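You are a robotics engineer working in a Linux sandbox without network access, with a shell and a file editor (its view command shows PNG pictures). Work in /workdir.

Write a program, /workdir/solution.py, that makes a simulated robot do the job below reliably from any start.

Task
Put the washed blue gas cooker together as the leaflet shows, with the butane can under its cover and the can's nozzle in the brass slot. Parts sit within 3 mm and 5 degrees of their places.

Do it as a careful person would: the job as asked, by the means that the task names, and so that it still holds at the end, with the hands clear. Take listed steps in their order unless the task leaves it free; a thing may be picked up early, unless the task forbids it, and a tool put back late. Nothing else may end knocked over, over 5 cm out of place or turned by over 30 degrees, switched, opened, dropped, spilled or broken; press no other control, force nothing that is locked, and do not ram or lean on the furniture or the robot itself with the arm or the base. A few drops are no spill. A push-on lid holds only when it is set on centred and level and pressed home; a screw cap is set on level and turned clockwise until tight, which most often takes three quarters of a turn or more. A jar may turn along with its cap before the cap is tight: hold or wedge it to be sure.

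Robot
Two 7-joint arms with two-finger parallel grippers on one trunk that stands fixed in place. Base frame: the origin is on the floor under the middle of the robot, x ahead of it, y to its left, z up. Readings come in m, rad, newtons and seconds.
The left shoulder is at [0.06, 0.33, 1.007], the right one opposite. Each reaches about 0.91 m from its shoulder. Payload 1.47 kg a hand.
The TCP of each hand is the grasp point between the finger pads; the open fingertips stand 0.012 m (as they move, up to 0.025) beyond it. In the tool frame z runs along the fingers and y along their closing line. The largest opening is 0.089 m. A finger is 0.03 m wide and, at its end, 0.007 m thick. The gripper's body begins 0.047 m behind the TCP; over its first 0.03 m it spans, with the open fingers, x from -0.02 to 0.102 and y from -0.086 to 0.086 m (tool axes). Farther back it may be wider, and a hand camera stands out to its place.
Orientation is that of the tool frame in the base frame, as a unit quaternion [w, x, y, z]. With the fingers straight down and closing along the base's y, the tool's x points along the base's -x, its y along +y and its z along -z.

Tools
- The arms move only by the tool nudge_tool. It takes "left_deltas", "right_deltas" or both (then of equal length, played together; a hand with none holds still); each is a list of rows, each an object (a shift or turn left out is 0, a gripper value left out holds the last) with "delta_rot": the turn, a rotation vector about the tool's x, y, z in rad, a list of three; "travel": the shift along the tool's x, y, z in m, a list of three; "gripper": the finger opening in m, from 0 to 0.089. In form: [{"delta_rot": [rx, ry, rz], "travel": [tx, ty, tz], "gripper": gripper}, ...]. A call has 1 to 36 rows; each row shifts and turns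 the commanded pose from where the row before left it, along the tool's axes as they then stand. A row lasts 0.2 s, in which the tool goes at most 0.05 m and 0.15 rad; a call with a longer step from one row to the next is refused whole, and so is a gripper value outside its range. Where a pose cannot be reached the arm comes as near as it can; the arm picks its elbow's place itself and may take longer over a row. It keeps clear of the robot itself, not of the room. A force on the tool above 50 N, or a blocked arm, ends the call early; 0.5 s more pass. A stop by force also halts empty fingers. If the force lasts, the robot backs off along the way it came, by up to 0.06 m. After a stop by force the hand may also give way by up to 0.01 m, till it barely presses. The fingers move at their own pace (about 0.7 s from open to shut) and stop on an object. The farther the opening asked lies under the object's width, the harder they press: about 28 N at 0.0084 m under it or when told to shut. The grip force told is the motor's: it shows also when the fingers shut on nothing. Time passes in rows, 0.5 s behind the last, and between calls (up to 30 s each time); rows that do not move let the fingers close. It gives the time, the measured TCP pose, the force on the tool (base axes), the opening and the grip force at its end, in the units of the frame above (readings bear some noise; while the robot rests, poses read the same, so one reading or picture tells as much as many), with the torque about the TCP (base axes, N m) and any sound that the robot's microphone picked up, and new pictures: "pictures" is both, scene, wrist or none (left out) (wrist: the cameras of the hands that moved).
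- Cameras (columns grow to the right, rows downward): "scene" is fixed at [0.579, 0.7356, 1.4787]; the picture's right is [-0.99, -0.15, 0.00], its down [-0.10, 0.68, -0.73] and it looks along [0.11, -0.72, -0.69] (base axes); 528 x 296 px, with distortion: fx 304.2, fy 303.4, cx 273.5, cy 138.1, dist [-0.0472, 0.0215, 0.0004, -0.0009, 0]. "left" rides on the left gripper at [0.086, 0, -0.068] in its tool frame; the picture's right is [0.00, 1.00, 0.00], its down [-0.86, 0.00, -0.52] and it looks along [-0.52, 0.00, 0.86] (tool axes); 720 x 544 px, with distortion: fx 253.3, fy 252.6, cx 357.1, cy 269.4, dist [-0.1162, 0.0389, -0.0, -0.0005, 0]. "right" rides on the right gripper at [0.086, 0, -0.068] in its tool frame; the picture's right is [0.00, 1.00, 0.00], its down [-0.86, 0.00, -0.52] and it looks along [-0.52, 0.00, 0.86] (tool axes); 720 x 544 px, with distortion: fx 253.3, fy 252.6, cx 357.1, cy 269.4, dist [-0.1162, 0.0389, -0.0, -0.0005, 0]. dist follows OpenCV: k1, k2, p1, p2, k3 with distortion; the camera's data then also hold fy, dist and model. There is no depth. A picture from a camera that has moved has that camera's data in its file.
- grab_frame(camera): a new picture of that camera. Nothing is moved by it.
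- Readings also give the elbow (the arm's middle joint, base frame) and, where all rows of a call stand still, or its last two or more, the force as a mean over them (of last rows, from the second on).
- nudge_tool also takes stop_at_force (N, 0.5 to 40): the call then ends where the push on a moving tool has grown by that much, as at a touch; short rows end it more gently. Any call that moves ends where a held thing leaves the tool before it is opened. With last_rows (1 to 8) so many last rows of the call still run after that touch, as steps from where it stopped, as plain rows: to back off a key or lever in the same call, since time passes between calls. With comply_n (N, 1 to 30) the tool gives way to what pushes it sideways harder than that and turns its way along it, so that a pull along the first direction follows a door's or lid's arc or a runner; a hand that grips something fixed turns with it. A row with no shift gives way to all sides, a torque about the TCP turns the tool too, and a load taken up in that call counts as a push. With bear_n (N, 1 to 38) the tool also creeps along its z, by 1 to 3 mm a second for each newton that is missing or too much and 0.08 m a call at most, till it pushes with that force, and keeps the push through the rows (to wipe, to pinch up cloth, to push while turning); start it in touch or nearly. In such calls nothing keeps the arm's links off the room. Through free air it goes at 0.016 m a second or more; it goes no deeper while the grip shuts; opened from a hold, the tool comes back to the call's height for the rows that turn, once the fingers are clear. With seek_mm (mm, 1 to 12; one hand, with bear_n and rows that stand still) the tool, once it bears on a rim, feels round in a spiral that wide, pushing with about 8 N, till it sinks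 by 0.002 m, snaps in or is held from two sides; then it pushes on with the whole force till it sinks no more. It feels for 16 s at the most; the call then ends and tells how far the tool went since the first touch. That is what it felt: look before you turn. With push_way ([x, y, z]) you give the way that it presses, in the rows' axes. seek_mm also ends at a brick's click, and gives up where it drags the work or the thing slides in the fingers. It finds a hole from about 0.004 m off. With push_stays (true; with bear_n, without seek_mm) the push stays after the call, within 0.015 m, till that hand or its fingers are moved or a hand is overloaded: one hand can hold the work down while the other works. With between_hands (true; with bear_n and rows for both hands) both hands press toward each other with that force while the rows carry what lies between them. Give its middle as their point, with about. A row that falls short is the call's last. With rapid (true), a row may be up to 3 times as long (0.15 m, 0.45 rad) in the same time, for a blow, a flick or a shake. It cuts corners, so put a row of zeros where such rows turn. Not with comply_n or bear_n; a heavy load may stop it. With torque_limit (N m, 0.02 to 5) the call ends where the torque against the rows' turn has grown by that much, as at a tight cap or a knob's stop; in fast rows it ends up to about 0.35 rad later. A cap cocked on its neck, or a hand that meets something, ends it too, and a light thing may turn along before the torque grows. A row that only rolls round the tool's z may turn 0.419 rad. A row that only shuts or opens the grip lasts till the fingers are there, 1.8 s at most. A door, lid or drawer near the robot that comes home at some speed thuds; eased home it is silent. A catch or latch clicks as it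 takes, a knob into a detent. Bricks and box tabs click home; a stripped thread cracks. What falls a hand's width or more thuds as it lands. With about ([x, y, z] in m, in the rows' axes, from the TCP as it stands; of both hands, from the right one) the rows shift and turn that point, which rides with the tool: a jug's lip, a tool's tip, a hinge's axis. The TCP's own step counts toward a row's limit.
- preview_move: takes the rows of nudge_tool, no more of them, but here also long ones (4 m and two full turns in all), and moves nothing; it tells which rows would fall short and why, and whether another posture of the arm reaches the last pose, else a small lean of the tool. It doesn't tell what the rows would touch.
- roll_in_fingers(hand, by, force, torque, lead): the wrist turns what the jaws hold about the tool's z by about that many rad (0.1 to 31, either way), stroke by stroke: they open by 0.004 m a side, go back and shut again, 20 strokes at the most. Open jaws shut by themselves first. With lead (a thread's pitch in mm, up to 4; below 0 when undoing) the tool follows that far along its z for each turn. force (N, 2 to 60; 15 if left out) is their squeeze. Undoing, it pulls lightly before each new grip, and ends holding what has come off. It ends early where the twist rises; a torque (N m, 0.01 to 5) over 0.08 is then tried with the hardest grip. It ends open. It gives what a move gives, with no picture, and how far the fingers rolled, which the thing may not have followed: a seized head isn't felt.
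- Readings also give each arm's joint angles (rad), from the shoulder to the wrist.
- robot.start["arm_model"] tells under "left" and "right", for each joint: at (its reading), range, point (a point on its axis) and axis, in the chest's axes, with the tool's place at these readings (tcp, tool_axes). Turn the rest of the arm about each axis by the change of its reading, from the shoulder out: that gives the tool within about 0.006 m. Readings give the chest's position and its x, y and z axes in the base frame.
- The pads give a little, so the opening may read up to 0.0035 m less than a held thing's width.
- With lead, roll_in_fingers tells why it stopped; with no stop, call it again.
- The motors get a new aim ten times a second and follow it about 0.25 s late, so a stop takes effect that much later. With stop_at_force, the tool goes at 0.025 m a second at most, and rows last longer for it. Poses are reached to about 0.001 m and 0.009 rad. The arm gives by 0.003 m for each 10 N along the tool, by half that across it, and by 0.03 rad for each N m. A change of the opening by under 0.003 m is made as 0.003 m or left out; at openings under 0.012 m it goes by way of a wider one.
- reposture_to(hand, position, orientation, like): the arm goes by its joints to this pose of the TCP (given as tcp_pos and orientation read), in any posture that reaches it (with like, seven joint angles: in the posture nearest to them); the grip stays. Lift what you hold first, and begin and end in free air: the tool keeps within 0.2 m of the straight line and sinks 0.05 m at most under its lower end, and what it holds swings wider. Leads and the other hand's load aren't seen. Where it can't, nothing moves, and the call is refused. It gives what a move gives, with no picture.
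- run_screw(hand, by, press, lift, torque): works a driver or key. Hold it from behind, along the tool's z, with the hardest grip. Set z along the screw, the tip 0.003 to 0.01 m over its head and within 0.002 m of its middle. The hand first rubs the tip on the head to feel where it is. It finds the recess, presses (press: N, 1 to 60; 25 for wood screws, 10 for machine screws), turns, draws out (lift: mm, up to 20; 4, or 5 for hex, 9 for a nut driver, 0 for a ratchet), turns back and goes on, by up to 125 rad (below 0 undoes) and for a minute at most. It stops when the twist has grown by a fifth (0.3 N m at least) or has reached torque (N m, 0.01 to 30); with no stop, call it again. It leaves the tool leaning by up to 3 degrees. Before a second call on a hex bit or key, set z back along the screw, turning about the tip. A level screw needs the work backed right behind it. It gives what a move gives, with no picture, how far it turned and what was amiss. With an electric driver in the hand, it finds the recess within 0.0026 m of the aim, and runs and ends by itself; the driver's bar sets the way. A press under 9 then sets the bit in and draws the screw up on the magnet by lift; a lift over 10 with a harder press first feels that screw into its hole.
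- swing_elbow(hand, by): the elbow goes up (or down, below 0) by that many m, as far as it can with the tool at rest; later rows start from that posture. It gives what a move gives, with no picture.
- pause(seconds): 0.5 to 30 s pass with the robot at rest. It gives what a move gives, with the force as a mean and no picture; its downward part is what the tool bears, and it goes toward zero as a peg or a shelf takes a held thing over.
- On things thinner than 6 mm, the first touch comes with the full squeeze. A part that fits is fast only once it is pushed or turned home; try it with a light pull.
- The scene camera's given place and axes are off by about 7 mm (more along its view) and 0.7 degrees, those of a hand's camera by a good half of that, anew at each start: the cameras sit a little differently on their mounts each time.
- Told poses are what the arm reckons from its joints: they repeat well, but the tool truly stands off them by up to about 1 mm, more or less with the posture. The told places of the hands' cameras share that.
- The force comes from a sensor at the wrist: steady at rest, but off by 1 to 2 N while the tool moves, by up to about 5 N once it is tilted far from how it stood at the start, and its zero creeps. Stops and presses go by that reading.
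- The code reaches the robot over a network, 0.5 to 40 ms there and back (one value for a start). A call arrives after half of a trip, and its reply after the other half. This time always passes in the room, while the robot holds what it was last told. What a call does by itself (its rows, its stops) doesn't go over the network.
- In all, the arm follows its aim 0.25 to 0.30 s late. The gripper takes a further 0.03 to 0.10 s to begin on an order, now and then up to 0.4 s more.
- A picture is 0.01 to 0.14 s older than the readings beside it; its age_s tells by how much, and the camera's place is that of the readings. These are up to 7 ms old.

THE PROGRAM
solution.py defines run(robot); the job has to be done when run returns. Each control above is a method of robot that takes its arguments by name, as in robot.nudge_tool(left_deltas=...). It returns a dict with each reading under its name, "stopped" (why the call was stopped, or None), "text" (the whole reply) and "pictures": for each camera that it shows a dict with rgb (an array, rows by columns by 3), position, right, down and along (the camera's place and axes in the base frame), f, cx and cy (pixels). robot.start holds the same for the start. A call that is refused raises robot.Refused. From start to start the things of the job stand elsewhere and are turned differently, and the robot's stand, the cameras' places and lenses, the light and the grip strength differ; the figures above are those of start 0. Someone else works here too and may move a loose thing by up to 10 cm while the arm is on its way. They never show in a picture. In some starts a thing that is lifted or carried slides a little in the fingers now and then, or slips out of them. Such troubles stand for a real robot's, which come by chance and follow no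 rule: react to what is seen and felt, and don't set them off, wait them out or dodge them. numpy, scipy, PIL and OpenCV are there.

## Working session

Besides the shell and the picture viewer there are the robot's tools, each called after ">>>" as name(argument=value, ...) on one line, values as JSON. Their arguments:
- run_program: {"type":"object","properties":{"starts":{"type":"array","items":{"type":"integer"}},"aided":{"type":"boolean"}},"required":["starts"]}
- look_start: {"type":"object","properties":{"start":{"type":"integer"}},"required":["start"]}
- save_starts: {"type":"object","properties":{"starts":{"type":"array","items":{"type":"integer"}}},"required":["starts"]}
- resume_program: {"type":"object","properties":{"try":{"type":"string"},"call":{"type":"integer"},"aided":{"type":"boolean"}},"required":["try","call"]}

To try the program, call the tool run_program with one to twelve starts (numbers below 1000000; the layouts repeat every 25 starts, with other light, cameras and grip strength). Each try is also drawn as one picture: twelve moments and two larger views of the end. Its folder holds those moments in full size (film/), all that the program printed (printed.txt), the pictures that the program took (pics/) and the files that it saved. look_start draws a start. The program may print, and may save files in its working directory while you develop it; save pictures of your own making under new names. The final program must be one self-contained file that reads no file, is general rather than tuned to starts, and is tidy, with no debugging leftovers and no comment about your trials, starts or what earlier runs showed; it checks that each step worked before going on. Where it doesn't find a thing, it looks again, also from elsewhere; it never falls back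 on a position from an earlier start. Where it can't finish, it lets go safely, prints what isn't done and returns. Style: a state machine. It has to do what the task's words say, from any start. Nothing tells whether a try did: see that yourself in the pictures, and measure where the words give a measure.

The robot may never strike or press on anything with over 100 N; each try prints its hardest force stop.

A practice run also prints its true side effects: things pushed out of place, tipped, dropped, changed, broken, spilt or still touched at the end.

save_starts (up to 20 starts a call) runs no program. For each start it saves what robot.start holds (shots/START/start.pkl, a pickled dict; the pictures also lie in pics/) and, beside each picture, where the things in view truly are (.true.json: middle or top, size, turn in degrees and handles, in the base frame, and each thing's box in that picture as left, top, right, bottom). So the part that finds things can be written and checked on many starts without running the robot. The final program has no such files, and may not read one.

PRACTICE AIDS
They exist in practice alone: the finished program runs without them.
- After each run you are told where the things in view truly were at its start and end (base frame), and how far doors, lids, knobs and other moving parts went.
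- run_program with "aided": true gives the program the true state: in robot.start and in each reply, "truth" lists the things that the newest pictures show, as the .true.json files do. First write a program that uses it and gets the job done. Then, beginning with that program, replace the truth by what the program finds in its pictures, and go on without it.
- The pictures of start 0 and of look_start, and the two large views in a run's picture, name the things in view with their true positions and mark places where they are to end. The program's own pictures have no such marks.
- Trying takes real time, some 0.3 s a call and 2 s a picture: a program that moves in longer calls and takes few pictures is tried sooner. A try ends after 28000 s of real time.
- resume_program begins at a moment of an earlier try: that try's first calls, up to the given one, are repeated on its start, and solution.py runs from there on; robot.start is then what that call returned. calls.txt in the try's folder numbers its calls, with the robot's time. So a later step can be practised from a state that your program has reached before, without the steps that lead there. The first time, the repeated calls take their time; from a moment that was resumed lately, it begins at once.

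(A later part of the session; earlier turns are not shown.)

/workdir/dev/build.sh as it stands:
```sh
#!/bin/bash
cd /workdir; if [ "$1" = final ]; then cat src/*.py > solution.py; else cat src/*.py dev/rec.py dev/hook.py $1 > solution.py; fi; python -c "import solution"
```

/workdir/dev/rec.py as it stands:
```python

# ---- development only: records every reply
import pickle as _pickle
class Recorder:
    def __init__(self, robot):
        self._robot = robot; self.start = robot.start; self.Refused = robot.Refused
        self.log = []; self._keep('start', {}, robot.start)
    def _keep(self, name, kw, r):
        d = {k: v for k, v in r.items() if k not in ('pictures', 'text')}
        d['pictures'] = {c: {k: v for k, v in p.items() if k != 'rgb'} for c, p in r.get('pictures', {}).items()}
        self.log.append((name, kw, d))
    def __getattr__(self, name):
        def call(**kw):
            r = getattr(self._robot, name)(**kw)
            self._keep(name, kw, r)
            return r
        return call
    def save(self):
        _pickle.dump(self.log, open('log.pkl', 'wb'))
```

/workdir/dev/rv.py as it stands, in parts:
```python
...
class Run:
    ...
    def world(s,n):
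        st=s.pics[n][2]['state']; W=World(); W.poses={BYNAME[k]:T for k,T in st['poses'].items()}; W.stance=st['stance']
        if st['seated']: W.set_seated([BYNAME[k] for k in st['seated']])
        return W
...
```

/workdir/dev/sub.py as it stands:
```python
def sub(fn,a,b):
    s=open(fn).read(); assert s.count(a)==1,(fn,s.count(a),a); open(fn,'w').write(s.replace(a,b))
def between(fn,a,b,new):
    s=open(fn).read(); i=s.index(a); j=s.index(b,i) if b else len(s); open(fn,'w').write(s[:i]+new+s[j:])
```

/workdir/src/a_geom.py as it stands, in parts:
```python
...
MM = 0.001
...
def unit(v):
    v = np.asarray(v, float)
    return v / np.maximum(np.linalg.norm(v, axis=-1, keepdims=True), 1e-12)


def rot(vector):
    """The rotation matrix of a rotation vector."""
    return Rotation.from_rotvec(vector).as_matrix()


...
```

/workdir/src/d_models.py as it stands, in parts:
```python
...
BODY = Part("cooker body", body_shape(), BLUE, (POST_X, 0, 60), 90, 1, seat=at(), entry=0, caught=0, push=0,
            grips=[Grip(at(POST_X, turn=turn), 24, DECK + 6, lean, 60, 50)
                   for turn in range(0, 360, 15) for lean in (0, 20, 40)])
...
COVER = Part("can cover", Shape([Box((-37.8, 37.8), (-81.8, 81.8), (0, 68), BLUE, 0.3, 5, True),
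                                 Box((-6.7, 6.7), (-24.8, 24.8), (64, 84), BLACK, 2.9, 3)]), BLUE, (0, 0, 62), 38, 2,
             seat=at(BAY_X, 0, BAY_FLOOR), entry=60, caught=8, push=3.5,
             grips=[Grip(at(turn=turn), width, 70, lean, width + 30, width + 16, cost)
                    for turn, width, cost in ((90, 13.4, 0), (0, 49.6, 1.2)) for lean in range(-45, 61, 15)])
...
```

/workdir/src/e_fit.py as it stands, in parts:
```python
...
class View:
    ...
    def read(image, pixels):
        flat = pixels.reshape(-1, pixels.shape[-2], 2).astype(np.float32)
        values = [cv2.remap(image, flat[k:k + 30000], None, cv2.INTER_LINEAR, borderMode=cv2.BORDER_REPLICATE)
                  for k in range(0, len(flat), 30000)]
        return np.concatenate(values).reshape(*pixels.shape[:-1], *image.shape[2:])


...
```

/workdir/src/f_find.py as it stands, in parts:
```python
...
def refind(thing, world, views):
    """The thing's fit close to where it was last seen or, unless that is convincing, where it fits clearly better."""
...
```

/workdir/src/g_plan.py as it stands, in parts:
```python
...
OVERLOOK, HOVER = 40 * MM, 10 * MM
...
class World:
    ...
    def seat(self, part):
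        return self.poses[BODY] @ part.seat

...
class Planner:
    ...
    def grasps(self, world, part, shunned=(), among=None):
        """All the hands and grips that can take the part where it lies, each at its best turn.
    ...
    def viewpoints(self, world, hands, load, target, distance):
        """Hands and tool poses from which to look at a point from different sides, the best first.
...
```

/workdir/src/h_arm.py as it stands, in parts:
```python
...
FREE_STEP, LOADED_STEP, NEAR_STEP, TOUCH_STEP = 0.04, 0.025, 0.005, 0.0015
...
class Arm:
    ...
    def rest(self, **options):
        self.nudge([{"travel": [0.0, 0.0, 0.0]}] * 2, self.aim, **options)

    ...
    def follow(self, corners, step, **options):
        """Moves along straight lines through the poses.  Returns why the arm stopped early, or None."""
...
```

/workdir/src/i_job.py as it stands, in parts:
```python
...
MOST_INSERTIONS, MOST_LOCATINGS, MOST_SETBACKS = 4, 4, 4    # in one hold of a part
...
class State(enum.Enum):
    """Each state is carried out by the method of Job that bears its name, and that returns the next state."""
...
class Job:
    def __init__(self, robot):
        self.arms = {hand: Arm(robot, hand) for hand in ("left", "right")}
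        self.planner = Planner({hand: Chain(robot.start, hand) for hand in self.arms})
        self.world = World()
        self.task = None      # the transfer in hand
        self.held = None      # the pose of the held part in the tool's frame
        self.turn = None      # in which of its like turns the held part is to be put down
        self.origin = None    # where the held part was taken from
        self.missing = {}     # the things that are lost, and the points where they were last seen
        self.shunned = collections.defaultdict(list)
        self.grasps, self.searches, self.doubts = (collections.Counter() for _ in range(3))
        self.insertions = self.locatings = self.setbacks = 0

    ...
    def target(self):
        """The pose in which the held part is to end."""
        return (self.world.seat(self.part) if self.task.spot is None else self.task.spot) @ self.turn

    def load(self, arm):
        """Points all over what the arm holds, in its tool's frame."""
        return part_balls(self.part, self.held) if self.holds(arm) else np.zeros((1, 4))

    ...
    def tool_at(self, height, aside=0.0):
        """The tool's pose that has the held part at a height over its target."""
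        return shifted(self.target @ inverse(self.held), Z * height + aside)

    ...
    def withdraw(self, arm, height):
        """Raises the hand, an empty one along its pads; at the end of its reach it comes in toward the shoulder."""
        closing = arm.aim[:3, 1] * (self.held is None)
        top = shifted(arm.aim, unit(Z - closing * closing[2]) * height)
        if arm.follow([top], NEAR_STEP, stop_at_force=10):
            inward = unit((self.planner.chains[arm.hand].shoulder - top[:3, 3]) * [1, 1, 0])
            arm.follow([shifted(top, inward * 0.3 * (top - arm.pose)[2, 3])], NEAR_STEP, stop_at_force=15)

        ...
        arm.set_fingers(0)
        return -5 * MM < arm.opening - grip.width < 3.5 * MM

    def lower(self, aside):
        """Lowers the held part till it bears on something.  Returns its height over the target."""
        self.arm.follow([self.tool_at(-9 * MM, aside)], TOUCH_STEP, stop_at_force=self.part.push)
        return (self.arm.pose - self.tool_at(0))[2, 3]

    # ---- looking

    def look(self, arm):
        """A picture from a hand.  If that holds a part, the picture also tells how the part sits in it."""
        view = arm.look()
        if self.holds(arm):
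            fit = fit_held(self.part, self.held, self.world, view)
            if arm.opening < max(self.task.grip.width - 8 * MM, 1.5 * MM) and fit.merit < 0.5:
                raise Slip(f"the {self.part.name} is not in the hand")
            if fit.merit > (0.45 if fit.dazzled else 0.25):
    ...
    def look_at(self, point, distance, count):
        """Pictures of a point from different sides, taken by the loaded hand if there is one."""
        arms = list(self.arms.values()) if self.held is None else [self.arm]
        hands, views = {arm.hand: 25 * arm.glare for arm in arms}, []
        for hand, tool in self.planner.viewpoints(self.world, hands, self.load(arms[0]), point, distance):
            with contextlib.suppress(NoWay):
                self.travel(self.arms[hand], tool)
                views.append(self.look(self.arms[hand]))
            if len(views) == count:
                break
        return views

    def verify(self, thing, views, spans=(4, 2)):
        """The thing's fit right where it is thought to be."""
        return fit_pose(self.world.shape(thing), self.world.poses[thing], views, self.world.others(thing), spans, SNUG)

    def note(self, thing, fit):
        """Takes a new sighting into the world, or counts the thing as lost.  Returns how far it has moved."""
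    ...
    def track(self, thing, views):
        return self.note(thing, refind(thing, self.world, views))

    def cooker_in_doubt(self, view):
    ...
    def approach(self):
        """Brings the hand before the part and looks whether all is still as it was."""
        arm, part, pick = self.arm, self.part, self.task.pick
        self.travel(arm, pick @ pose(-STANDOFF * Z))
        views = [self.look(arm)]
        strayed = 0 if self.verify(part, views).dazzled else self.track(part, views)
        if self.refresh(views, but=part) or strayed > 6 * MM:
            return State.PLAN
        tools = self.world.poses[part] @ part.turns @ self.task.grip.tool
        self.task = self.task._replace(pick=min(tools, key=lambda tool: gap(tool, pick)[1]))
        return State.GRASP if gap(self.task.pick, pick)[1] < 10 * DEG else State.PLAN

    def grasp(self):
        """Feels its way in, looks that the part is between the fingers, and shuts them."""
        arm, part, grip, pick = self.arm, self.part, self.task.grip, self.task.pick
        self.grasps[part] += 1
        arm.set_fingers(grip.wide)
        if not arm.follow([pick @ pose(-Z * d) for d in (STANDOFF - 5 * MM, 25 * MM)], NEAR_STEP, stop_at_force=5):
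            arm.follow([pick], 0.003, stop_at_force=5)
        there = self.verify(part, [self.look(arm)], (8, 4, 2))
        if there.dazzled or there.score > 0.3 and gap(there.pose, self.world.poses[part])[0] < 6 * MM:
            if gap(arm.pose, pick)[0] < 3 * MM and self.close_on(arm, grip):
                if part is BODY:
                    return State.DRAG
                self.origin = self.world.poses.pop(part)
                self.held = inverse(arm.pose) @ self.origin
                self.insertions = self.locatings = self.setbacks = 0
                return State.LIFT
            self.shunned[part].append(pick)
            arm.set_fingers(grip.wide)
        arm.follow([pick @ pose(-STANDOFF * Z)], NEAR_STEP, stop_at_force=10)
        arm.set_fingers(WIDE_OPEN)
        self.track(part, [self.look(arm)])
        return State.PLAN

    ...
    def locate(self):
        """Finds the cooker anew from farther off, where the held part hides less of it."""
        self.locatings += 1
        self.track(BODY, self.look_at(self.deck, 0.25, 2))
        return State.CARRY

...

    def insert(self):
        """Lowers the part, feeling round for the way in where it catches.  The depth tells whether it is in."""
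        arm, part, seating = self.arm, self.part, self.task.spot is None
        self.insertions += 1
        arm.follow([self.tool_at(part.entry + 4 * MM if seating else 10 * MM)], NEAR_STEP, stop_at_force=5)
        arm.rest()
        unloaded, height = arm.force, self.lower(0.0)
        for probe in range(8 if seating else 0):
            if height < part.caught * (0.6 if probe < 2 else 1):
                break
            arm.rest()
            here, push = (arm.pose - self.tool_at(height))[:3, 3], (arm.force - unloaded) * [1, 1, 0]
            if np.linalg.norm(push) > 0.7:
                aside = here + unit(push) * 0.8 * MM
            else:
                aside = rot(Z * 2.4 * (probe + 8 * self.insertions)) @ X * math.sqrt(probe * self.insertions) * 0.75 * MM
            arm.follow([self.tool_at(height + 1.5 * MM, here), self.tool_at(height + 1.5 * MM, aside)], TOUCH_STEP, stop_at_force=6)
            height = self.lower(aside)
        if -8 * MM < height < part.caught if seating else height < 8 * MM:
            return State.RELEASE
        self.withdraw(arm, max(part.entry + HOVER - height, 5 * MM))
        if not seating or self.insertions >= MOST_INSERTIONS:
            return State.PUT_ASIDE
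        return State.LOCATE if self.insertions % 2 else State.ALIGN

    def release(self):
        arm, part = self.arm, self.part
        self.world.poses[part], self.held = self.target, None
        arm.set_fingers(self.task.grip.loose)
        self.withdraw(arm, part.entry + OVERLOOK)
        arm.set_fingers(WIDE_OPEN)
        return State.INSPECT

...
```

```bash
cd /workdir && cat dev/hook.py dev/sub.py dev/cv.py dev/brief.py; ls runs | tail -50
```

```text
# ---- development only
import time as _time, traceback
_LOG=open('dev.log','w'); _TRUTH={}
def _log(*a): builtins.print(*a,file=_LOG,flush=True)
np.set_printoptions(precision=1,suppress=True,linewidth=200)
_NAMES={BODY:'blue cooker body',PAN:'round drip pan',SUPPORT:'black pan support',CUP:'silver burner cup',RING:'brass flame ring',CAP:'black burner cap',CAN:'green butane can',COVER:'blue can cover'}
def _err(th,T):
    t=_TRUTH.get(_NAMES.get(th))
    if t is None: return ''
    c=apply(T,th.shape.middle if th is not BODY else [0,-0.009,0.0413]); d=(c-t['centre'])/MM
    return f"err{d} yaw{wrap(heading(T)-t['yaw']*DEG,th.period)/DEG if not th.round else 0:.1f} tilt{tilt(T)/DEG:.1f}/{t['tilt']}"
class _Rec(Recorder):
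    def _keep(self,name,kw,r):
        super()._keep(name,kw,r)
        if r.get('truth') and r.get('pictures'): _TRUTH.clear(); _TRUTH.update({t['name']:t for t in r['truth']})
        n=len(self.log)-1
        if name=='preview_move':
            for k,v in r.items():
                if 'short' in k and v: _log('   preview short',str(v)[:150])
        elif name=='reposture_to' and n>16: _log(f'   #{n} reposture',r['stopped'] or '')
        elif r.get('stopped'):
            h='left' if 'left_deltas' in kw else 'right'
            _log(f"   #{n} {'SLIP' if 'left the tool' in r['stopped'] else 'touch' if 'as was asked' in r['stopped'] else r['stopped'][:170]} z{r[h+'_tcp_pos'][2]*1000:.1f} F{np.array(r[h+'_force'])} open{r[h+'_opening']*1000:.1f}")
_refind,_fit_held,_find=refind,fit_held,find
def refind(th,w,v):
    f=_refind(th,w,v); _log('   refind',th.name,f and f'm{f.merit:.2f} s{f.seen:.0f} moved{(f.pose-w.poses[th])[:3,3]/MM if th in w.poses else 0} {_err(th,f.pose)}'); return f
def find(th,w,v,*a,**k):
    f=_find(th,w,v,*a,**k); _log('   find',th.name,a,f and f'm{f.merit:.2f} s{f.seen:.0f} at{f.pose[:3,3]*1000} {_err(th,f.pose)}'); return f
_fit_pose=fit_pose; _fit_cooker=fit_cooker
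def fit_cooker(w,v):
    f=_fit_cooker(w,v); _log('   cooker',f'sc{f.score:.2f} s{f.seen:.0f} moved{(f.pose-w.poses[BODY])[:3,3]/MM} {_err(BODY,f.pose)}'); return f
def fit_pose(*a,**k):
    f=_fit_pose(*a,**k)
    if len(a)>4 and a[4]==(8,4,2): _log(f'   there{" DAZZLED"*f.dazzled} sc{f.score:.2f} s{f.seen:.0f} d{(f.pose-a[1])[:3,3]/MM}')
    return f
def fit_held(p,held,w,v):
    f=_fit_held(p,held,w,v); o=offset_from(inverse(v.tool)@f.pose,held)
    _log('   held',f'{"DAZZLED "*f.dazzled}m{f.merit:.2f} s{f.seen:.0f} change{o[:3]/MM}{o[3:]/DEG} {_err(p,f.pose)}'); return f
class _Job(Job):
    def carry_out(self,state):
        t=self.task; r=self.arms['left'].robot; t0=_time.process_time()
        _log(f"#{len(r.log)-1} {state.name}",*([t.part.name,t.hand,f'cost{t.cost:.1f} lean{angle_between(-t.pick[:3,2],Z)/DEG:.0f} spot={t.spot is not None}'] if state is State.APPROACH else []))
        try: s=super().carry_out(state)
        except Setback as e: raise
        except Exception: _log(traceback.format_exc()); print('CRASH'); raise
        if state is State.GRASP: _log(f'   opening {self.arm.opening*1000:.1f} miss{(self.arm.pose-t.pick)[:3,3]/MM}')
        if state is State.INSERT: _log(f"   at{(self.arm.pose-self.tool_at(0))[:3,3]/MM} F{np.array(self.arm.reply[t.hand+'_force'])}")
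        if state is State.SURVEY and BOARD in self.world.poses:
            _log('   board',self.world.poses[BOARD][:3,3]*1000,*[(a.lens.mount-NOMINAL_MOUNT)[:3,3]/MM for a in self.arms.values()])
        return s
    def look(self,arm):
        v=super().look(arm); r=arm.robot
        r.log[-1][2]['state']=dict(mount=arm.lens.mount.copy(),poses={t.name:T for t,T in self.world.poses.items()},seated=[t.name for t in self.world.seated],stance=self.world.stance,held=self.held,part=self.task and self.task.part.name)
        return v
    def seating_error(self,part,views):
        f,e=super().seating_error(part,views); B=self.world.poses[BODY]
        _log(f"   seating {part.name} e{e:.2f} m{f.merit:.2f} s{f.seen:.0f} off{B[:3,:3].T@(apply(f.pose,part.shape.middle)-apply(self.world.seat(part),part.shape.middle))/MM} {_err(part,f.pose)}"); return f,e
import builtins
def print(*a,**k):
    builtins.print(*a,file=_LOG,flush=True)
    if not k and str(a[0])[:8] in('Not done','The cook','CRASH'): builtins.print(*a)
def run(robot):
    robot=_Rec(robot)
    try: _Job(robot).run()
    except Exception: _log(traceback.format_exc()); print('CRASH')
    finally: robot.save()
def sub(fn,a,b):
    s=open(fn).read(); assert s.count(a)==1,(fn,s.count(a),a); open(fn,'w').write(s.replace(a,b))
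def between(fn,a,b,new):
    s=open(fn).read(); i=s.index(a); j=s.index(b,i) if b else len(s); open(fn,'w').write(s[:i]+new+s[j:])
exec(open('dev/rv.py').read())
import re
# touches during insertions: offset from the final place, force and torque changes, in the body's axes
name=sys.argv[1]
for d in sys.argv[2:]:
    R=Run(d); L=R.log; ms=R.marks; part=None; rows=[]; fin=None
    for k,(n,st,rest) in enumerate(ms):
        if st=='APPROACH': part=rest; h='left' if ' left' in rest else 'right'
        if st=='INSERT' and name in part and 'False' in part:
            end=ms[k+1][0]; rest0=None
            for i in range(n+1,end+1):
                nm,kw,r=L[i]
                if h+'_mean force' in r:
                    if rest0 is None: rest0=r
                    else: rows.append((i,np.array(r[h+'_tcp_pos']),np.array(r[h+'_mean force'])-rest0[h+'_mean force'],np.array(r[h+'_ft_torque'])-rest0[h+'_ft_torque'],told_pose(r,h)))
            fin=np.array(L[end][2][h+'_tcp_pos']); B=R.world(max(m for m in R.pics if m<=n)).poses[BODY][:3,:3]
    for i,p,F,Tq,T in rows:
        F,Tq=B.T@F,B.T@Tq
        print(d[-7:],i,'off',(B.T@(p-fin)/MM).round(1),'F',F.round(1),'Tq',Tq.round(2),'at',(np.array([-Tq[1],Tq[0]])/max(F[2],0.3)/MM).round(0),'close',(B.T@T[:3,1]).round(1))
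import sys,re
# the unusual lines of dev logs
for d in sys.argv[1:]:
    print('==',d); L=open(d+'/dev.log').read().split('\n'); part=''; st=''; seen={}
    for i,l in enumerate(L):
        m=re.match(r'#(\d+) ([A-Z_]+)(.*)',l)
        if m:
            st=m[2]; n=m[1]
            if st=='APPROACH': part=m[3].split(' cost')[0]
            if st in('SEARCH','LOCATE','DRAG','PUT_ASIDE','GIVE_UP','HAND_OVER') or st=='APPROACH' and ('True' in l or seen.get(part[:9])): print(l[:150])
            if st=='APPROACH': seen[part[:9]]=1
            if st=='INSERT':
                t=[]
                for k in L[i+1:]:
                    if k[:1]=='#': break
                    t.append(k)
                if len(t)>2: print(f'  #{n} insert{part}',[re.search(r'z([\d.]+)',x)[1] for x in t[:-1] if ' z' in x],t[-1])
            continue
        bad=False
        e=re.search(r'err\[([^\]]*)\]',l)
        if e and max(abs(float(x)) for x in e[1].split())>3.2: bad=True
        e=re.search(r'(moved|change)\[([^\]]*)\]',l)
        if e and max(abs(float(x)) for x in e[2].split())>4: bad=True
        e=re.search(r' m(0\.\d+)',l)
        if e and float(e[1])<0.42: bad=True
        e=re.search(r' e([\d.]+|inf) ',l)
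        if e and float(e[1])>0.85: bad=True
        if 'None' in l or 'SLIP' in l or 'short' in l or 'reposture' in l or 'Error' in l or 'File' in l or 'stopped in' in l and 'Setback' not in l or 'Setback' in l and 'left the tool' not in l and 'not in the hand' not in l or 'touch' in l and st!='INSERT' or st=='SEARCH' and 'True' in l: bad=True
        if st=='RECOVER' and 'held' in l and ' m0.0' in l or st=='RECOVER' and 'SLIP' in l: bad=False
        if bad: print(f'  #{n} {st[:5]}{part[:9]}:',l.strip()[:150])
010_start30
010_start31
010_start32
010_start33
010_start34
010_start35
010_start36
011_start25
012_start26
012_start27
012_start28
012_start29
012_start30
012_start31
013_start25
013_start26
013_start29
013_start32
013_start33
013_start34
014_start35
014_start36
014_start37
014_start38
014_start39
014_start40
014_start41
014_start42
015_start36
015_start37
015_start39
015_start40
015_start41
015_start43
015_start44
015_start45
016_start46
016_start47
016_start48
016_start49
016_start52
016_start53
016_start55
016_start56
023_start47
024_start46
024_start47
024_start53
024_start55
025_start49
```

```bash
cd /workdir && python dev/cv.py cover runs/01[3-6]_* runs/024* 2>&1 | cut -c1-150 | head -150; for d in runs/01[3-6]_* runs/024*; do echo $d $(grep -A12 'APPROACH can cover' $d/dev.log | head -1 | cut -d' ' -f5-8) $(awk '/APPROACH can cover/{f=1} f&&/^   at/{print}' $d/dev.log | tr -s ' '); done
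```

```text
start26 462 off [-0.6  1.3 43.1] F [-0.   0.1 -0.1] Tq [-0.01 -0.02 -0.03] at [ 68. -31.] close [-0. -1. -0.]
start26 465 off [ 0.9  0.9 43.5] F [-0.1 -0.2  0. ] Tq [-0.05 -0.01 -0.04] at [  39. -165.] close [-0. -1. -0.]
start26 468 off [-0.9  1.5 44.1] F [0.1 0.1 2. ] Tq [-0.14  0.03  0.  ] at [-12. -69.] close [-0. -1. -0.]
start32 313 off [ 0.5 -0.5 38.8] F [-0.1 -0.4 -0.1] Tq [-0.01 -0.02  0.01] at [ 67. -33.] close [ 1. -0. -0.]
start32 316 off [ 0.6 -0.8 38.3] F [0.1 0.1 0.2] Tq [-0.    0.01 -0.01] at [-33.  -0.] close [1. 0. 0.]
start32 319 off [-0.2 -0.9 39.4] F [ 0.1 -0.3 -0. ] Tq [0.01 0.   0.  ] at [-0. 33.] close [ 1. -0. -0.]
start32 322 off [ 1.9  0.7 38.4] F [0.2 0.  1.7] Tq [-0.11 -0.03  0.01] at [ 18. -66.] close [ 1. -0. -0.]
start32 325 off [-1.   0.4 39. ] F [ 0.1  0.  -0. ] Tq [-0.02 -0.01 -0.  ] at [ 33. -67.] close [ 1.  0. -0.]
start32 328 off [ 0.8 -0.9  2.2] F [ 0.   0.3 -0.2] Tq [-0.02  0.01  0.01] at [-33. -67.] close [ 1. -0. -0.]
start32 331 off [1.2 1.6 0.8] F [-0.4 -0.1 -0.3] Tq [-0.03  0.02  0.03] at [ -67. -100.] close [1. 0. 0.]
start32 334 off [-0.3 -0.7  1.1] F [ 0.8  1.5 -0.1] Tq [-0.02 -0.09  0.1 ] at [300. -67.] close [ 1. -0. -0.]
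start38 215 off [-0.1 -0.1 12.1] F [ 1.1 -0.5 -0.2] Tq [-0.01 -0.06 -0.09] at [200. -33.] close [-1. -0.  0.]
start42 247 off [-1.9  0.5 44.5] F [-0.1  0.2  1.1] Tq [-0.11  0.02 -0.01] at [ -20. -103.] close [ 1. -0. -0.]
start42 250 off [-0.7  0.8 45.2] F [-0.   0.1  0.9] Tq [-0.11  0.06  0.  ] at [ -65. -117.] close [ 1. -0.  0.]
start42 253 off [ 0.1  0.3 45.4] F [-0.1  0.1  1.2] Tq [-0.14  0.03 -0.02] at [ -25. -114.] close [ 1.  0. -0.]
start42 256 off [-0.8  1.7 44.9] F [ 0.  -0.   0.6] Tq [-0.11  0.03  0.01] at [ -51. -183.] close [ 1. -0.  0.]
start42 259 off [-1.3 -0.9 44.6] F [ 0.1 -0.6 -0.2] Tq [-0.07  0.02  0.02] at [ -69. -233.] close [ 1. -0.  0.]
start42 262 off [ 0.4  2.4 44.6] F [-0.  -0.1  0.3] Tq [-0.05 -0.04  0.  ] at [ 128. -162.] close [ 1. -0. -0.]
start42 265 off [-3.3  0.7 44.9] F [-0.1  0.2  0.2] Tq [-0.01  0.01  0.  ] at [-34. -33.] close [ 1.  0. -0.]
start37 218 off [ 1.4 -1.  40.3] F [0.1 0.1 0.3] Tq [-0.04 -0.   -0.01] at [   9. -125.] close [-1. -0. -0.]
start37 221 off [ 0.7  0.4 40. ] F [ 0.1 -0.   0.8] Tq [-0.03 -0.01 -0.01] at [ 15. -36.] close [-1.  0. -0.]
start37 224 off [ 2.2  0.2 39.9] F [-0.1  0.3  0.1] Tq [ 0.   -0.04  0.  ] at [133.  10.] close [-1.  0. -0.]
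start37 227 off [ 0.1  0.7 40. ] F [-0.2  0.3 -0.1] Tq [-0.06 -0.01 -0.01] at [  48. -197.] close [-1. -0.  0.]
start37 230 off [ 1.5 -1.3 39.8] F [ 0.2 -0.   1.2] Tq [ 0.03  0.03 -0.01] at [-27.  23.] close [-1.  0. -0.]
start37 233 off [ 2.2  0.8 40.2] F [-0.4 -0.1  1.3] Tq [ 0.   -0.04  0.01] at [30.  2.] close [-1.  0.  0.]
start39 210 off [ 0.4  3.4 43.3] F [ 0.2 -0.2  0.2] Tq [0.01 0.03 0.02] at [-100.   33.] close [1. 0. 0.]
start39 213 off [ 0.2  1.8 42. ] F [ 0.2 -1.4 -0.2] Tq [-0.2  -0.04 -0.05] at [ 134. -667.] close [1. 0. 0.]
start39 216 off [ 0.6  1.2 43.5] F [ 0.1 -1.6 -0.3] Tq [-0.08 -0.04 -0.02] at [ 133. -267.] close [1. 0. 0.]
start40 213 off [ 0.   1.2 43.8] F [0.  0.4 2.1] Tq [-0.17 -0.03  0.  ] at [ 15. -81.] close [-1.  0. -0.]
start40 216 off [-0.3  1.  44.1] F [-0.1  0.2  1.3] Tq [-0.14  0.01 -0.01] at [  -5. -107.] close [-1. -0.  0.]
start40 219 off [-0.7  0.9 44.3] F [ 0.1 -0.1 -0.1] Tq [-0.    0.01  0.01] at [-33.  -7.] close [-1. -0. -0.]
start43 231 off [-0.3  1.  46.7] F [ 0.2 -0.1  2. ] Tq [-0.11  0.11  0.01] at [-56. -57.] close [ 1. -0.  0.]
start43 234 off [-1.1  1.  47. ] F [0.2 0.1 0.2] Tq [0.01 0.03 0.01] at [-100.   33.] close [ 1. -0.  0.]
start43 237 off [-1.  -0.3 46.5] F [0.2 0.4 1.7] Tq [-0.07  0.04 -0.  ] at [-23. -41.] close [1. 0. 0.]
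start43 240 off [ 0.7  1.6 47.2] F [0.3 0.1 0.3] Tq [-0.04  0.08 -0.  ] at [-242. -122.] close [ 1. -0.  0.]
start43 243 off [-1.6  1.1 46.1] F [0.2 0.1 0.4] Tq [-0.08  0.04  0.02] at [ -95. -191.] close [ 1. -0.  0.]
start43 246 off [-0.  -0.8 45. ] F [ 0.3 -1.5 -0.6] Tq [-0.13  0.09 -0.01] at [-299. -434.] close [ 1. -0.  0.]
start43 249 off [ 0.6 -0.9 45.6] F [ 0.3  0.3 -0.3] Tq [-0.04  0.08  0.02] at [-266. -134.] close [ 1. -0.  0.]
start43 252 off [-2.3  0.1 45.4] F [ 0.2 -0.1 -0.2] Tq [0.04 0.02 0.01] at [-67. 133.] close [ 1. -0.  0.]
start43 261 off [-0.1  0.9 44.1] F [-0.2 -0.6 -0.2] Tq [ 0.06 -0.02  0.01] at [ 66. 200.] close [ 1. -0.  0.]
start48 230 off [ 0.1  3.5 43.6] F [-0.1 -0.1  0.2] Tq [ 0.02 -0.05  0.  ] at [167.  66.] close [ 1.  0. -0.]
start48 233 off [-0.2  4.2 43.9] F [-0.1 -0.2  0.1] Tq [ 0.    0.01 -0.  ] at [-33.   0.] close [ 1. -0. -0.]
start48 236 off [ 0.   3.3 44. ] F [-0.  -0.3  1.3] Tq [-0.13 -0.03  0.01] at [  23. -101.] close [1. 0. 0.]
start48 239 off [ 0.9  4.5 43.9] F [-0.1 -0.3  0.1] Tq [ 0.07 -0.04  0.  ] at [134. 233.] close [1. 0. 0.]
start48 242 off [-1.3  4.1 43.9] F [-0.1 -0.2  0.2] Tq [ 0.07 -0.    0.01] at [  0. 233.] close [1. 0. 0.]
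start48 245 off [ 0.4  2.1 43.3] F [ 0.1 -0.2  0. ] Tq [-0.03 -0.01 -0.01] at [  33. -100.] close [ 1. -0. -0.]
start48 248 off [ 0.4  5.6 43.2] F [-0.2 -0.1  0.5] Tq [ 0.06 -0.04 -0.01] at [ 89. 133.] close [ 1. -0. -0.]
start48 251 off [-1.5  2.8 42.8] F [ 0.2 -0.1  0.9] Tq [-0.01 -0.03  0.01] at [ 32. -11.] close [ 1. -0. -0.]
start48 279 off [-0.2  2.5 43.6] F [ 0.2 -0.   1.5] Tq [-0.12  0.03 -0.01] at [-21. -82.] close [ 1. -0. -0.]
start48 282 off [ 0.   3.  43.8] F [-0.  -0.  -0.1] Tq [ 0.    0.01 -0.01] at [-33.   0.] close [ 1. -0. -0.]
start48 285 off [ 0.4  1.8 43.7] F [-0.   0.3  0.6] Tq [-0.09  0.01 -0.01] at [ -18. -155.] close [ 1. -0. -0.]
start48 288 off [ 0.8  4.  43.2] F [-0.1 -0.   0.5] Tq [-0.04 -0.01 -0.02] at [ 20. -82.] close [ 1.  0. -0.]
start48 291 off [-1.8  2.5 43.5] F [0.1 0.3 0. ] Tq [-0.06  0.01 -0.01] at [ -34. -200.] close [ 1. -0. -0.]
start48 294 off [ 2.3  1.9 43.2] F [-0.1  0.5  1.3] Tq [-0.07  0.02 -0.  ] at [-15. -52.] close [ 1. -0. -0.]
start48 297 off [-0.9  4.5 43.4] F [ 0.   0.2 -0.1] Tq [-0.09  0.    0.  ] at [  -1. -300.] close [ 1. -0. -0.]
start48 300 off [-1.6  1.  43.1] F [0.2 0.5 0.9] Tq [-0.04  0.03 -0.01] at [-34. -45.] close [ 1. -0. -0.]
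start48 309 off [ 0.2  3.1 43.1] F [ 0.1 -0.7  0.4] Tq [-0.01  0.06  0.01] at [-139.  -23.] close [ 1. -0. -0.]
start48 312 off [ 0.2  3.3 43.6] F [ 0.1 -0.4  0.1] Tq [ 0.04  0.07 -0.  ] at [-233.  134.] close [ 1. -0. -0.]
start48 315 off [ 0.7  2.  42.7] F [0.1 0.2 1.8] Tq [-0.12  0.02 -0.  ] at [-11. -66.] close [ 1. -0. -0.]
start48 318 off [ 0.4  4.3 43.5] F [-0.  -0.4  0.2] Tq [ 0.09 -0.   -0.  ] at [  1. 300.] close [ 1. -0. -0.]
start48 321 off [-2.3  1.9 42.8] F [ 0.3 -0.5  1.1] Tq [-0.15  0.05 -0.  ] at [ -46. -137.] close [ 1. -0. -0.]
start48 324 off [ 2.7  1.6 43.4] F [ 0.  -0.1 -0. ] Tq [-0.05  0.    0.  ] at [  -0. -167.] close [1. 0. 0.]
start48 327 off [-1.2  5.8 43.3] F [ 0.2 -0.1  0.8] Tq [-0.05  0.05 -0.  ] at [-67. -67.] close [ 1. -0. -0.]
start52 224 off [ 1.6  1.1 43.5] F [-0.   0.3  1.3] Tq [-0.06  0.   -0.01] at [ -3. -48.] close [ 1. -0.  0.]
start52 227 off [ 0.9  0.8 44.3] F [-0.  -0.1  1.3] Tq [-0.11 -0.03 -0.01] at [ 24. -80.] close [ 1. -0.  0.]
start52 230 off [-0.2  0.7 44.4] F [ 0.1 -0.2  0.2] Tq [-0.03 -0.   -0.01] at [  12. -100.] close [ 1. -0.  0.]
start52 233 off [ 1.7  0.4 44. ] F [-0.   0.3  1.8] Tq [-0.14 -0.05  0.  ] at [ 30. -75.] close [1. 0. 0.]
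start52 236 off [ 1.1  1.5 43.9] F [-0.   0.2  1.1] Tq [-0.04 -0.01  0.  ] at [ 13. -35.] close [ 1. -0.  0.]
start46 256 off [-0.9  1.3 42. ] F [-0.  -0.1  1.4] Tq [-0.11  0.05 -0.01] at [-34. -77.] close [ 1. -0. -0.]
start46 259 off [-0.5  1.5 43. ] F [ 0.2  0.  -0.1] Tq [ 0.03  0.02 -0.  ] at [-68.  99.] close [1. 0. 0.]
start46 262 off [-1.1  0.7 42. ] F [0.2 0.  0. ] Tq [ 0.01  0.02 -0.  ] at [-67.  33.] close [ 1. -0. -0.]
start46 265 off [-0.3  2.  42.3] F [ 0.2 -0.   0.9] Tq [-0.06  0.06 -0.  ] at [-64. -65.] close [1. 0. 0.]
start46 268 off [-1.2  2.  42.4] F [ 0.2  0.1 -0.1] Tq [-0.    0.03 -0.  ] at [-100.   -1.] close [1. 0. 0.]
start46 271 off [ 0.   0.1 41.1] F [ 0.2 -0.7 -0.3] Tq [-0.06  0.05 -0.02] at [-165. -201.] close [1. 0. 0.]
start47 239 off [ 0.2  0.4 44.5] F [-0.  -0.   0.8] Tq [-0.07 -0.03  0.02] at [ 39. -92.] close [ 1. -0. -0.]
start47 242 off [-0.1 -0.7 44.8] F [ 0.1 -0.1 -0.2] Tq [ 0.05  0.05 -0.  ] at [-167.  167.] close [ 1. -0.  0.]
start53 313 off [ 0.2  0.3 39.6] F [0.  0.2 0. ] Tq [-0.07  0.01  0.  ] at [ -30. -234.] close [ 1. -0.  0.]
start53 316 off [-0.   0.7 39.8] F [0.2 0.1 1.3] Tq [-0.19 -0.03  0.  ] at [  24. -140.] close [ 1.  0. -0.]
start55 276 off [-0.9  3.1 44.8] F [-0.1  0.2  0. ] Tq [-0.05 -0.02 -0.01] at [  67. -167.] close [1. 0. 0.]
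start55 279 off [-1.3  2.5 45.7] F [ 0.  -0.   0.1] Tq [-0.    0.01 -0.  ] at [-33.  -0.] close [1. 0. 0.]
start55 282 off [-1.2  2.7 46. ] F [-0.1  0.1  0.1] Tq [-0.02 -0.02  0.  ] at [ 67. -67.] close [1. 0. 0.]
start55 285 off [ 0.4  3.3 45.1] F [0.1 0.3 0.9] Tq [-0.09 -0.    0.01] at [   0. -103.] close [1. 0. 0.]
start55 288 off [-3.   3.1 45. ] F [0.  0.2 0.9] Tq [-0.08 -0.   -0.01] at [  0. -91.] close [1. 0. 0.]
start55 291 off [-0.6  1.1 44.7] F [-0.   0.1  0.2] Tq [-0.03  0.01 -0.01] at [ -33. -100.] close [1. 0. 0.]
start55 294 off [-0.1  4.8 44.4] F [0.2 0.3 0.1] Tq [-0.05  0.03 -0.01] at [-100. -167.] close [1. 0. 0.]
start55 297 off [-2.2  1.4 44.2] F [ 0.1  0.1 -0. ] Tq [-0.04  0.02  0.  ] at [ -67. -133.] close [1. 0. 0.]
start55 322 off [-0.8  1.9 45.2] F [0.1 0.1 0.1] Tq [-0.01  0.03 -0.  ] at [-100.  -33.] close [ 1. -0.  0.]
start55 325 off [-1.3  1.1 43.9] F [ 0.2 -0.8  0.1] Tq [-0.05  0.02 -0.01] at [ -67. -167.] close [ 1. -0. -0.]
start55 328 off [-0.8  0.8 44.9] F [0.2 0.  0. ] Tq [-0.    0.05 -0.  ] at [-167.   -0.] close [ 1. -0.  0.]
start55 331 off [ 0.1  2.1 44.2] F [0.  0.1 0. ] Tq [-0.01  0.02 -0.  ] at [-67. -33.] close [1. 0. 0.]
start55 334 off [-2.6  1.9 44. ] F [0.1 0.1 0.4] Tq [-0.07  0.02  0.  ] at [ -50. -175.] close [ 1. -0.  0.]
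runs/013_start25 right cost0.1 lean15 spot=False at[-0.5 0.5 -0.9] F[0.2 0. 0.1]
runs/013_start26 right cost3.6 lean45 spot=False at[-0.4 -0.6 0.3] F[ 0.6 -0.1 0.4]
runs/013_start29 right cost0.4 lean30 spot=False at[ 0. 0.2 -0.6] F[-1.1 0.3 2.4]
runs/013_start32 right cost0.0 lean0 spot=False at[0.1 0.7 7.8] F[ 2.2 -0.1 -1.8]
runs/013_start33 right cost0.0 lean0 spot=False at[-0. -0.5 -0.3] F[-0.3 -0.3 -0.9]
runs/013_start34 right cost1.3 lean15 spot=False at[ 1.5 -0.1 -0.5] F[-1. -1. 0.3]
runs/014_start35 right cost0.0 lean0 spot=False at[ 0.5 -0.2 -0.4] F[ 0.3 1.3 -0.3]
runs/014_start36
runs/014_start37
runs/014_start38 right cost0.0 lean0 spot=False at[ 0.1 -0.4 -0.9] F[-0.7 -0.6 0. ]
runs/014_start39
runs/014_start40
runs/014_start41
runs/014_start42 right cost0.1 lean0 spot=False at[-1.1 0.6 0.7] F[ 1.1 0.4 -1. ]
runs/015_start36 right cost0.0 lean0 spot=False at[-0.6 -0. -0.2] F[ 0.1 -0.1 -0.8]
runs/015_start37 right cost0.0 lean0 spot=False at[ 1.3 -0. 2. ] F[-0.4 -0.8 1.1]
runs/015_start39 right cost0.0 lean0 spot=False at[-2.9 0.6 3. ] F[ 0.6 0.3 -2.4]
runs/015_start40 right cost0.1 lean15 spot=False at[ 1.3 0.1 -1.1] F[0. 0.1 0.4]
runs/015_start41 right cost0.1 lean15 spot=False at[ 0. -0.1 -1.2] F[-0.1 0.1 -1.2]
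runs/015_start43 right cost0.0 lean0 spot=False at[-0.6 -2. 71.4] F[ 0.1 -0.6 -1.5] at[-1.3 -0.4 1.4] F[ 0.2 -0.6 -0.1]
runs/015_start44 right cost0.1 lean15 spot=False at[-0.6 -0.7 -0.6] F[2.1 0.8 0.5]
runs/015_start45 right cost0.0 lean0 spot=False at[ 1.3 0.8 -0.2] F[ 0.7 -0.3 0. ]
runs/016_start46
runs/016_start47
runs/016_start48 right cost0.0 lean0 spot=False at[ 0.4 -1.9 70.1] F[ 0. 0.3 -1.1] at[-0. -2.4 69.7] F[ 0.2 0.4 -1.5] at[-2.9 0.1 3.9] F[ 4.2 0.8 -1.2]
runs/016_start49 right cost0.0 lean0 spot=False at[ 0.4 0.4 -0.2] F[-0.1 0.2 -1.3]
runs/016_start52 right cost0.0 lean0 spot=False at[ 0. 0.9 -0.8] F[-0.3 -0.1 0.6]
runs/016_start53
runs/016_start55
runs/016_start56 right cost2.0 lean45 spot=False at[ 0.9 -0.1 -0.7] F[-2. -0.5 0.4]
runs/024_start46 right cost0.0 lean0 spot=False at[-1.4 -0.8 4.9] F[-1.2 0.5 -1.9]
runs/024_start47 right cost0.0 lean0 spot=False at[ 0.3 0.2 -0.1] F[-0.8 0.5 -1. ]
runs/024_start53 right cost0.0 lean0 spot=False at[-0.4 0. 5.7] F[-1.3 -1. -1.5]
runs/024_start55 right cost0.0 lean0 spot=False at[-0.1 -2.1 70.3] F[ 0.1 0.8 -2. ] at[-1.6 -0.9 2.8] F[ 3.6 2.9 -2.2]
```

```bash
cd /workdir && cat > /tmp/ed.py <<'EOF'
exec(open('dev/sub.py').read())
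J='src/i_job.py'
between(J,'    def insert(self):','    def release(self):','''    def insert(self):
        """Lowers the part onto its target.  The depth that it reaches tells whether it is in."""
        arm, part, seating = self.arm, self.part, self.task.spot is None
        self.insertions += 1
        arm.follow([self.tool_at(part.entry + 4 * MM if seating else 10 * MM)], NEAR_STEP, stop_at_force=5)
        height = self.feel_in() if seating else self.lower(0.0)
        if -8 * MM < height < part.caught if seating else height < 8 * MM:
            return State.RELEASE
        self.withdraw(arm, max(part.entry + HOVER - height, 5 * MM))
        if not seating or self.insertions >= MOST_INSERTIONS:
            return State.PUT_ASIDE
        return State.LOCATE if self.insertions % 2 else State.ALIGN

''')
sub(J,'''    # ---- looking
''','''    def feel_in(self):
        """Lowers the held part onto its seat.  Where it catches, it is tried again a little aside: the cover along its
        length till its ends are over the blocks, else the way it is pushed, or in a spiral.  Returns its height."""
        arm, part = self.arm, self.part
        arm.rest()
        unloaded, centre, height = arm.force, 0.0, self.lower(0.0)
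        for probe, lengthwise in enumerate((-1, -2, -3, 1, -4, 2, -5, 3)):
            if height < part.caught * (0.6 if probe < 2 else 1):
                break
            arm.rest()
            here, push = (arm.pose - self.tool_at(height))[:3, 3], (arm.force - unloaded) * [1, 1, 0]
            if part is COVER and height > part.entry / 2:
                aside = centre = self.world.poses[BODY][:3, 1] * lengthwise * 1.3 * MM
            elif np.linalg.norm(push) > 0.7:
                aside = here + unit(push) * 0.8 * MM
            else:
                radius = math.sqrt(probe * self.insertions) * 0.75 * MM
                aside = centre + rot(Z * 2.4 * (probe + 8 * self.insertions)) @ X * radius
            arm.follow([self.tool_at(height + 1.5 * MM, way) for way in (here, aside)], TOUCH_STEP, stop_at_force=6)
            height = self.lower(aside)
        return height

    # ---- looking
''')
sub(J,'''        hands, views = {arm.hand: 25 * arm.glare for arm in arms}, []
        for hand, tool in self.planner.viewpoints(self.world, hands, self.load(arms[0]), point, distance):
''','''        hands, load, views = {arm.hand: 25 * arm.glare for arm in arms}, self.load(arms[0]), []
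        for hand, tool in self.planner.viewpoints(self.world, hands, load, point, distance + load[:, 2].max()):
''')
sub(J,'''        return self.note(thing, refind(thing, self.world, views))
''','''        return self.note(thing, refind(thing, self.world, views)) if views else 0.0
''')
sub(J,'''        self.track(BODY, self.look_at(self.deck, 0.25, 2))''','''        self.track(BODY, self.look_at(self.deck, 0.23, 2))''')
sub(J,'''        strayed = 0 if self.verify(part, views).dazzled else self.track(part, views)
''','''        there = self.verify(part, views)
        self.glimpses = views + (self.glimpses[:2] if there.score > 0.3 else [])
        strayed = 0 if there.dazzled else self.track(part, self.glimpses)
''')
sub(J,'''        self.grasps[part] += 1
''','''        self.grasps[part] += 1
        self.glimpses = []
''')
sub(J,'''        self.missing = {}     #''','''        self.glimpses = []    # the latest views of the part that is to be taken next
        self.missing = {}     #''')
EOF
python /tmp/ed.py && dev/build.sh && grep -n "glimpses" src/i_job.py
```

```text
25:        self.glimpses = []    # the latest views of the part that is to be taken next
330:        self.glimpses = views + (self.glimpses[:2] if there.score > 0.3 else [])
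331:        strayed = 0 if there.dazzled else self.track(part, self.glimpses)
342:        self.glimpses = []
```

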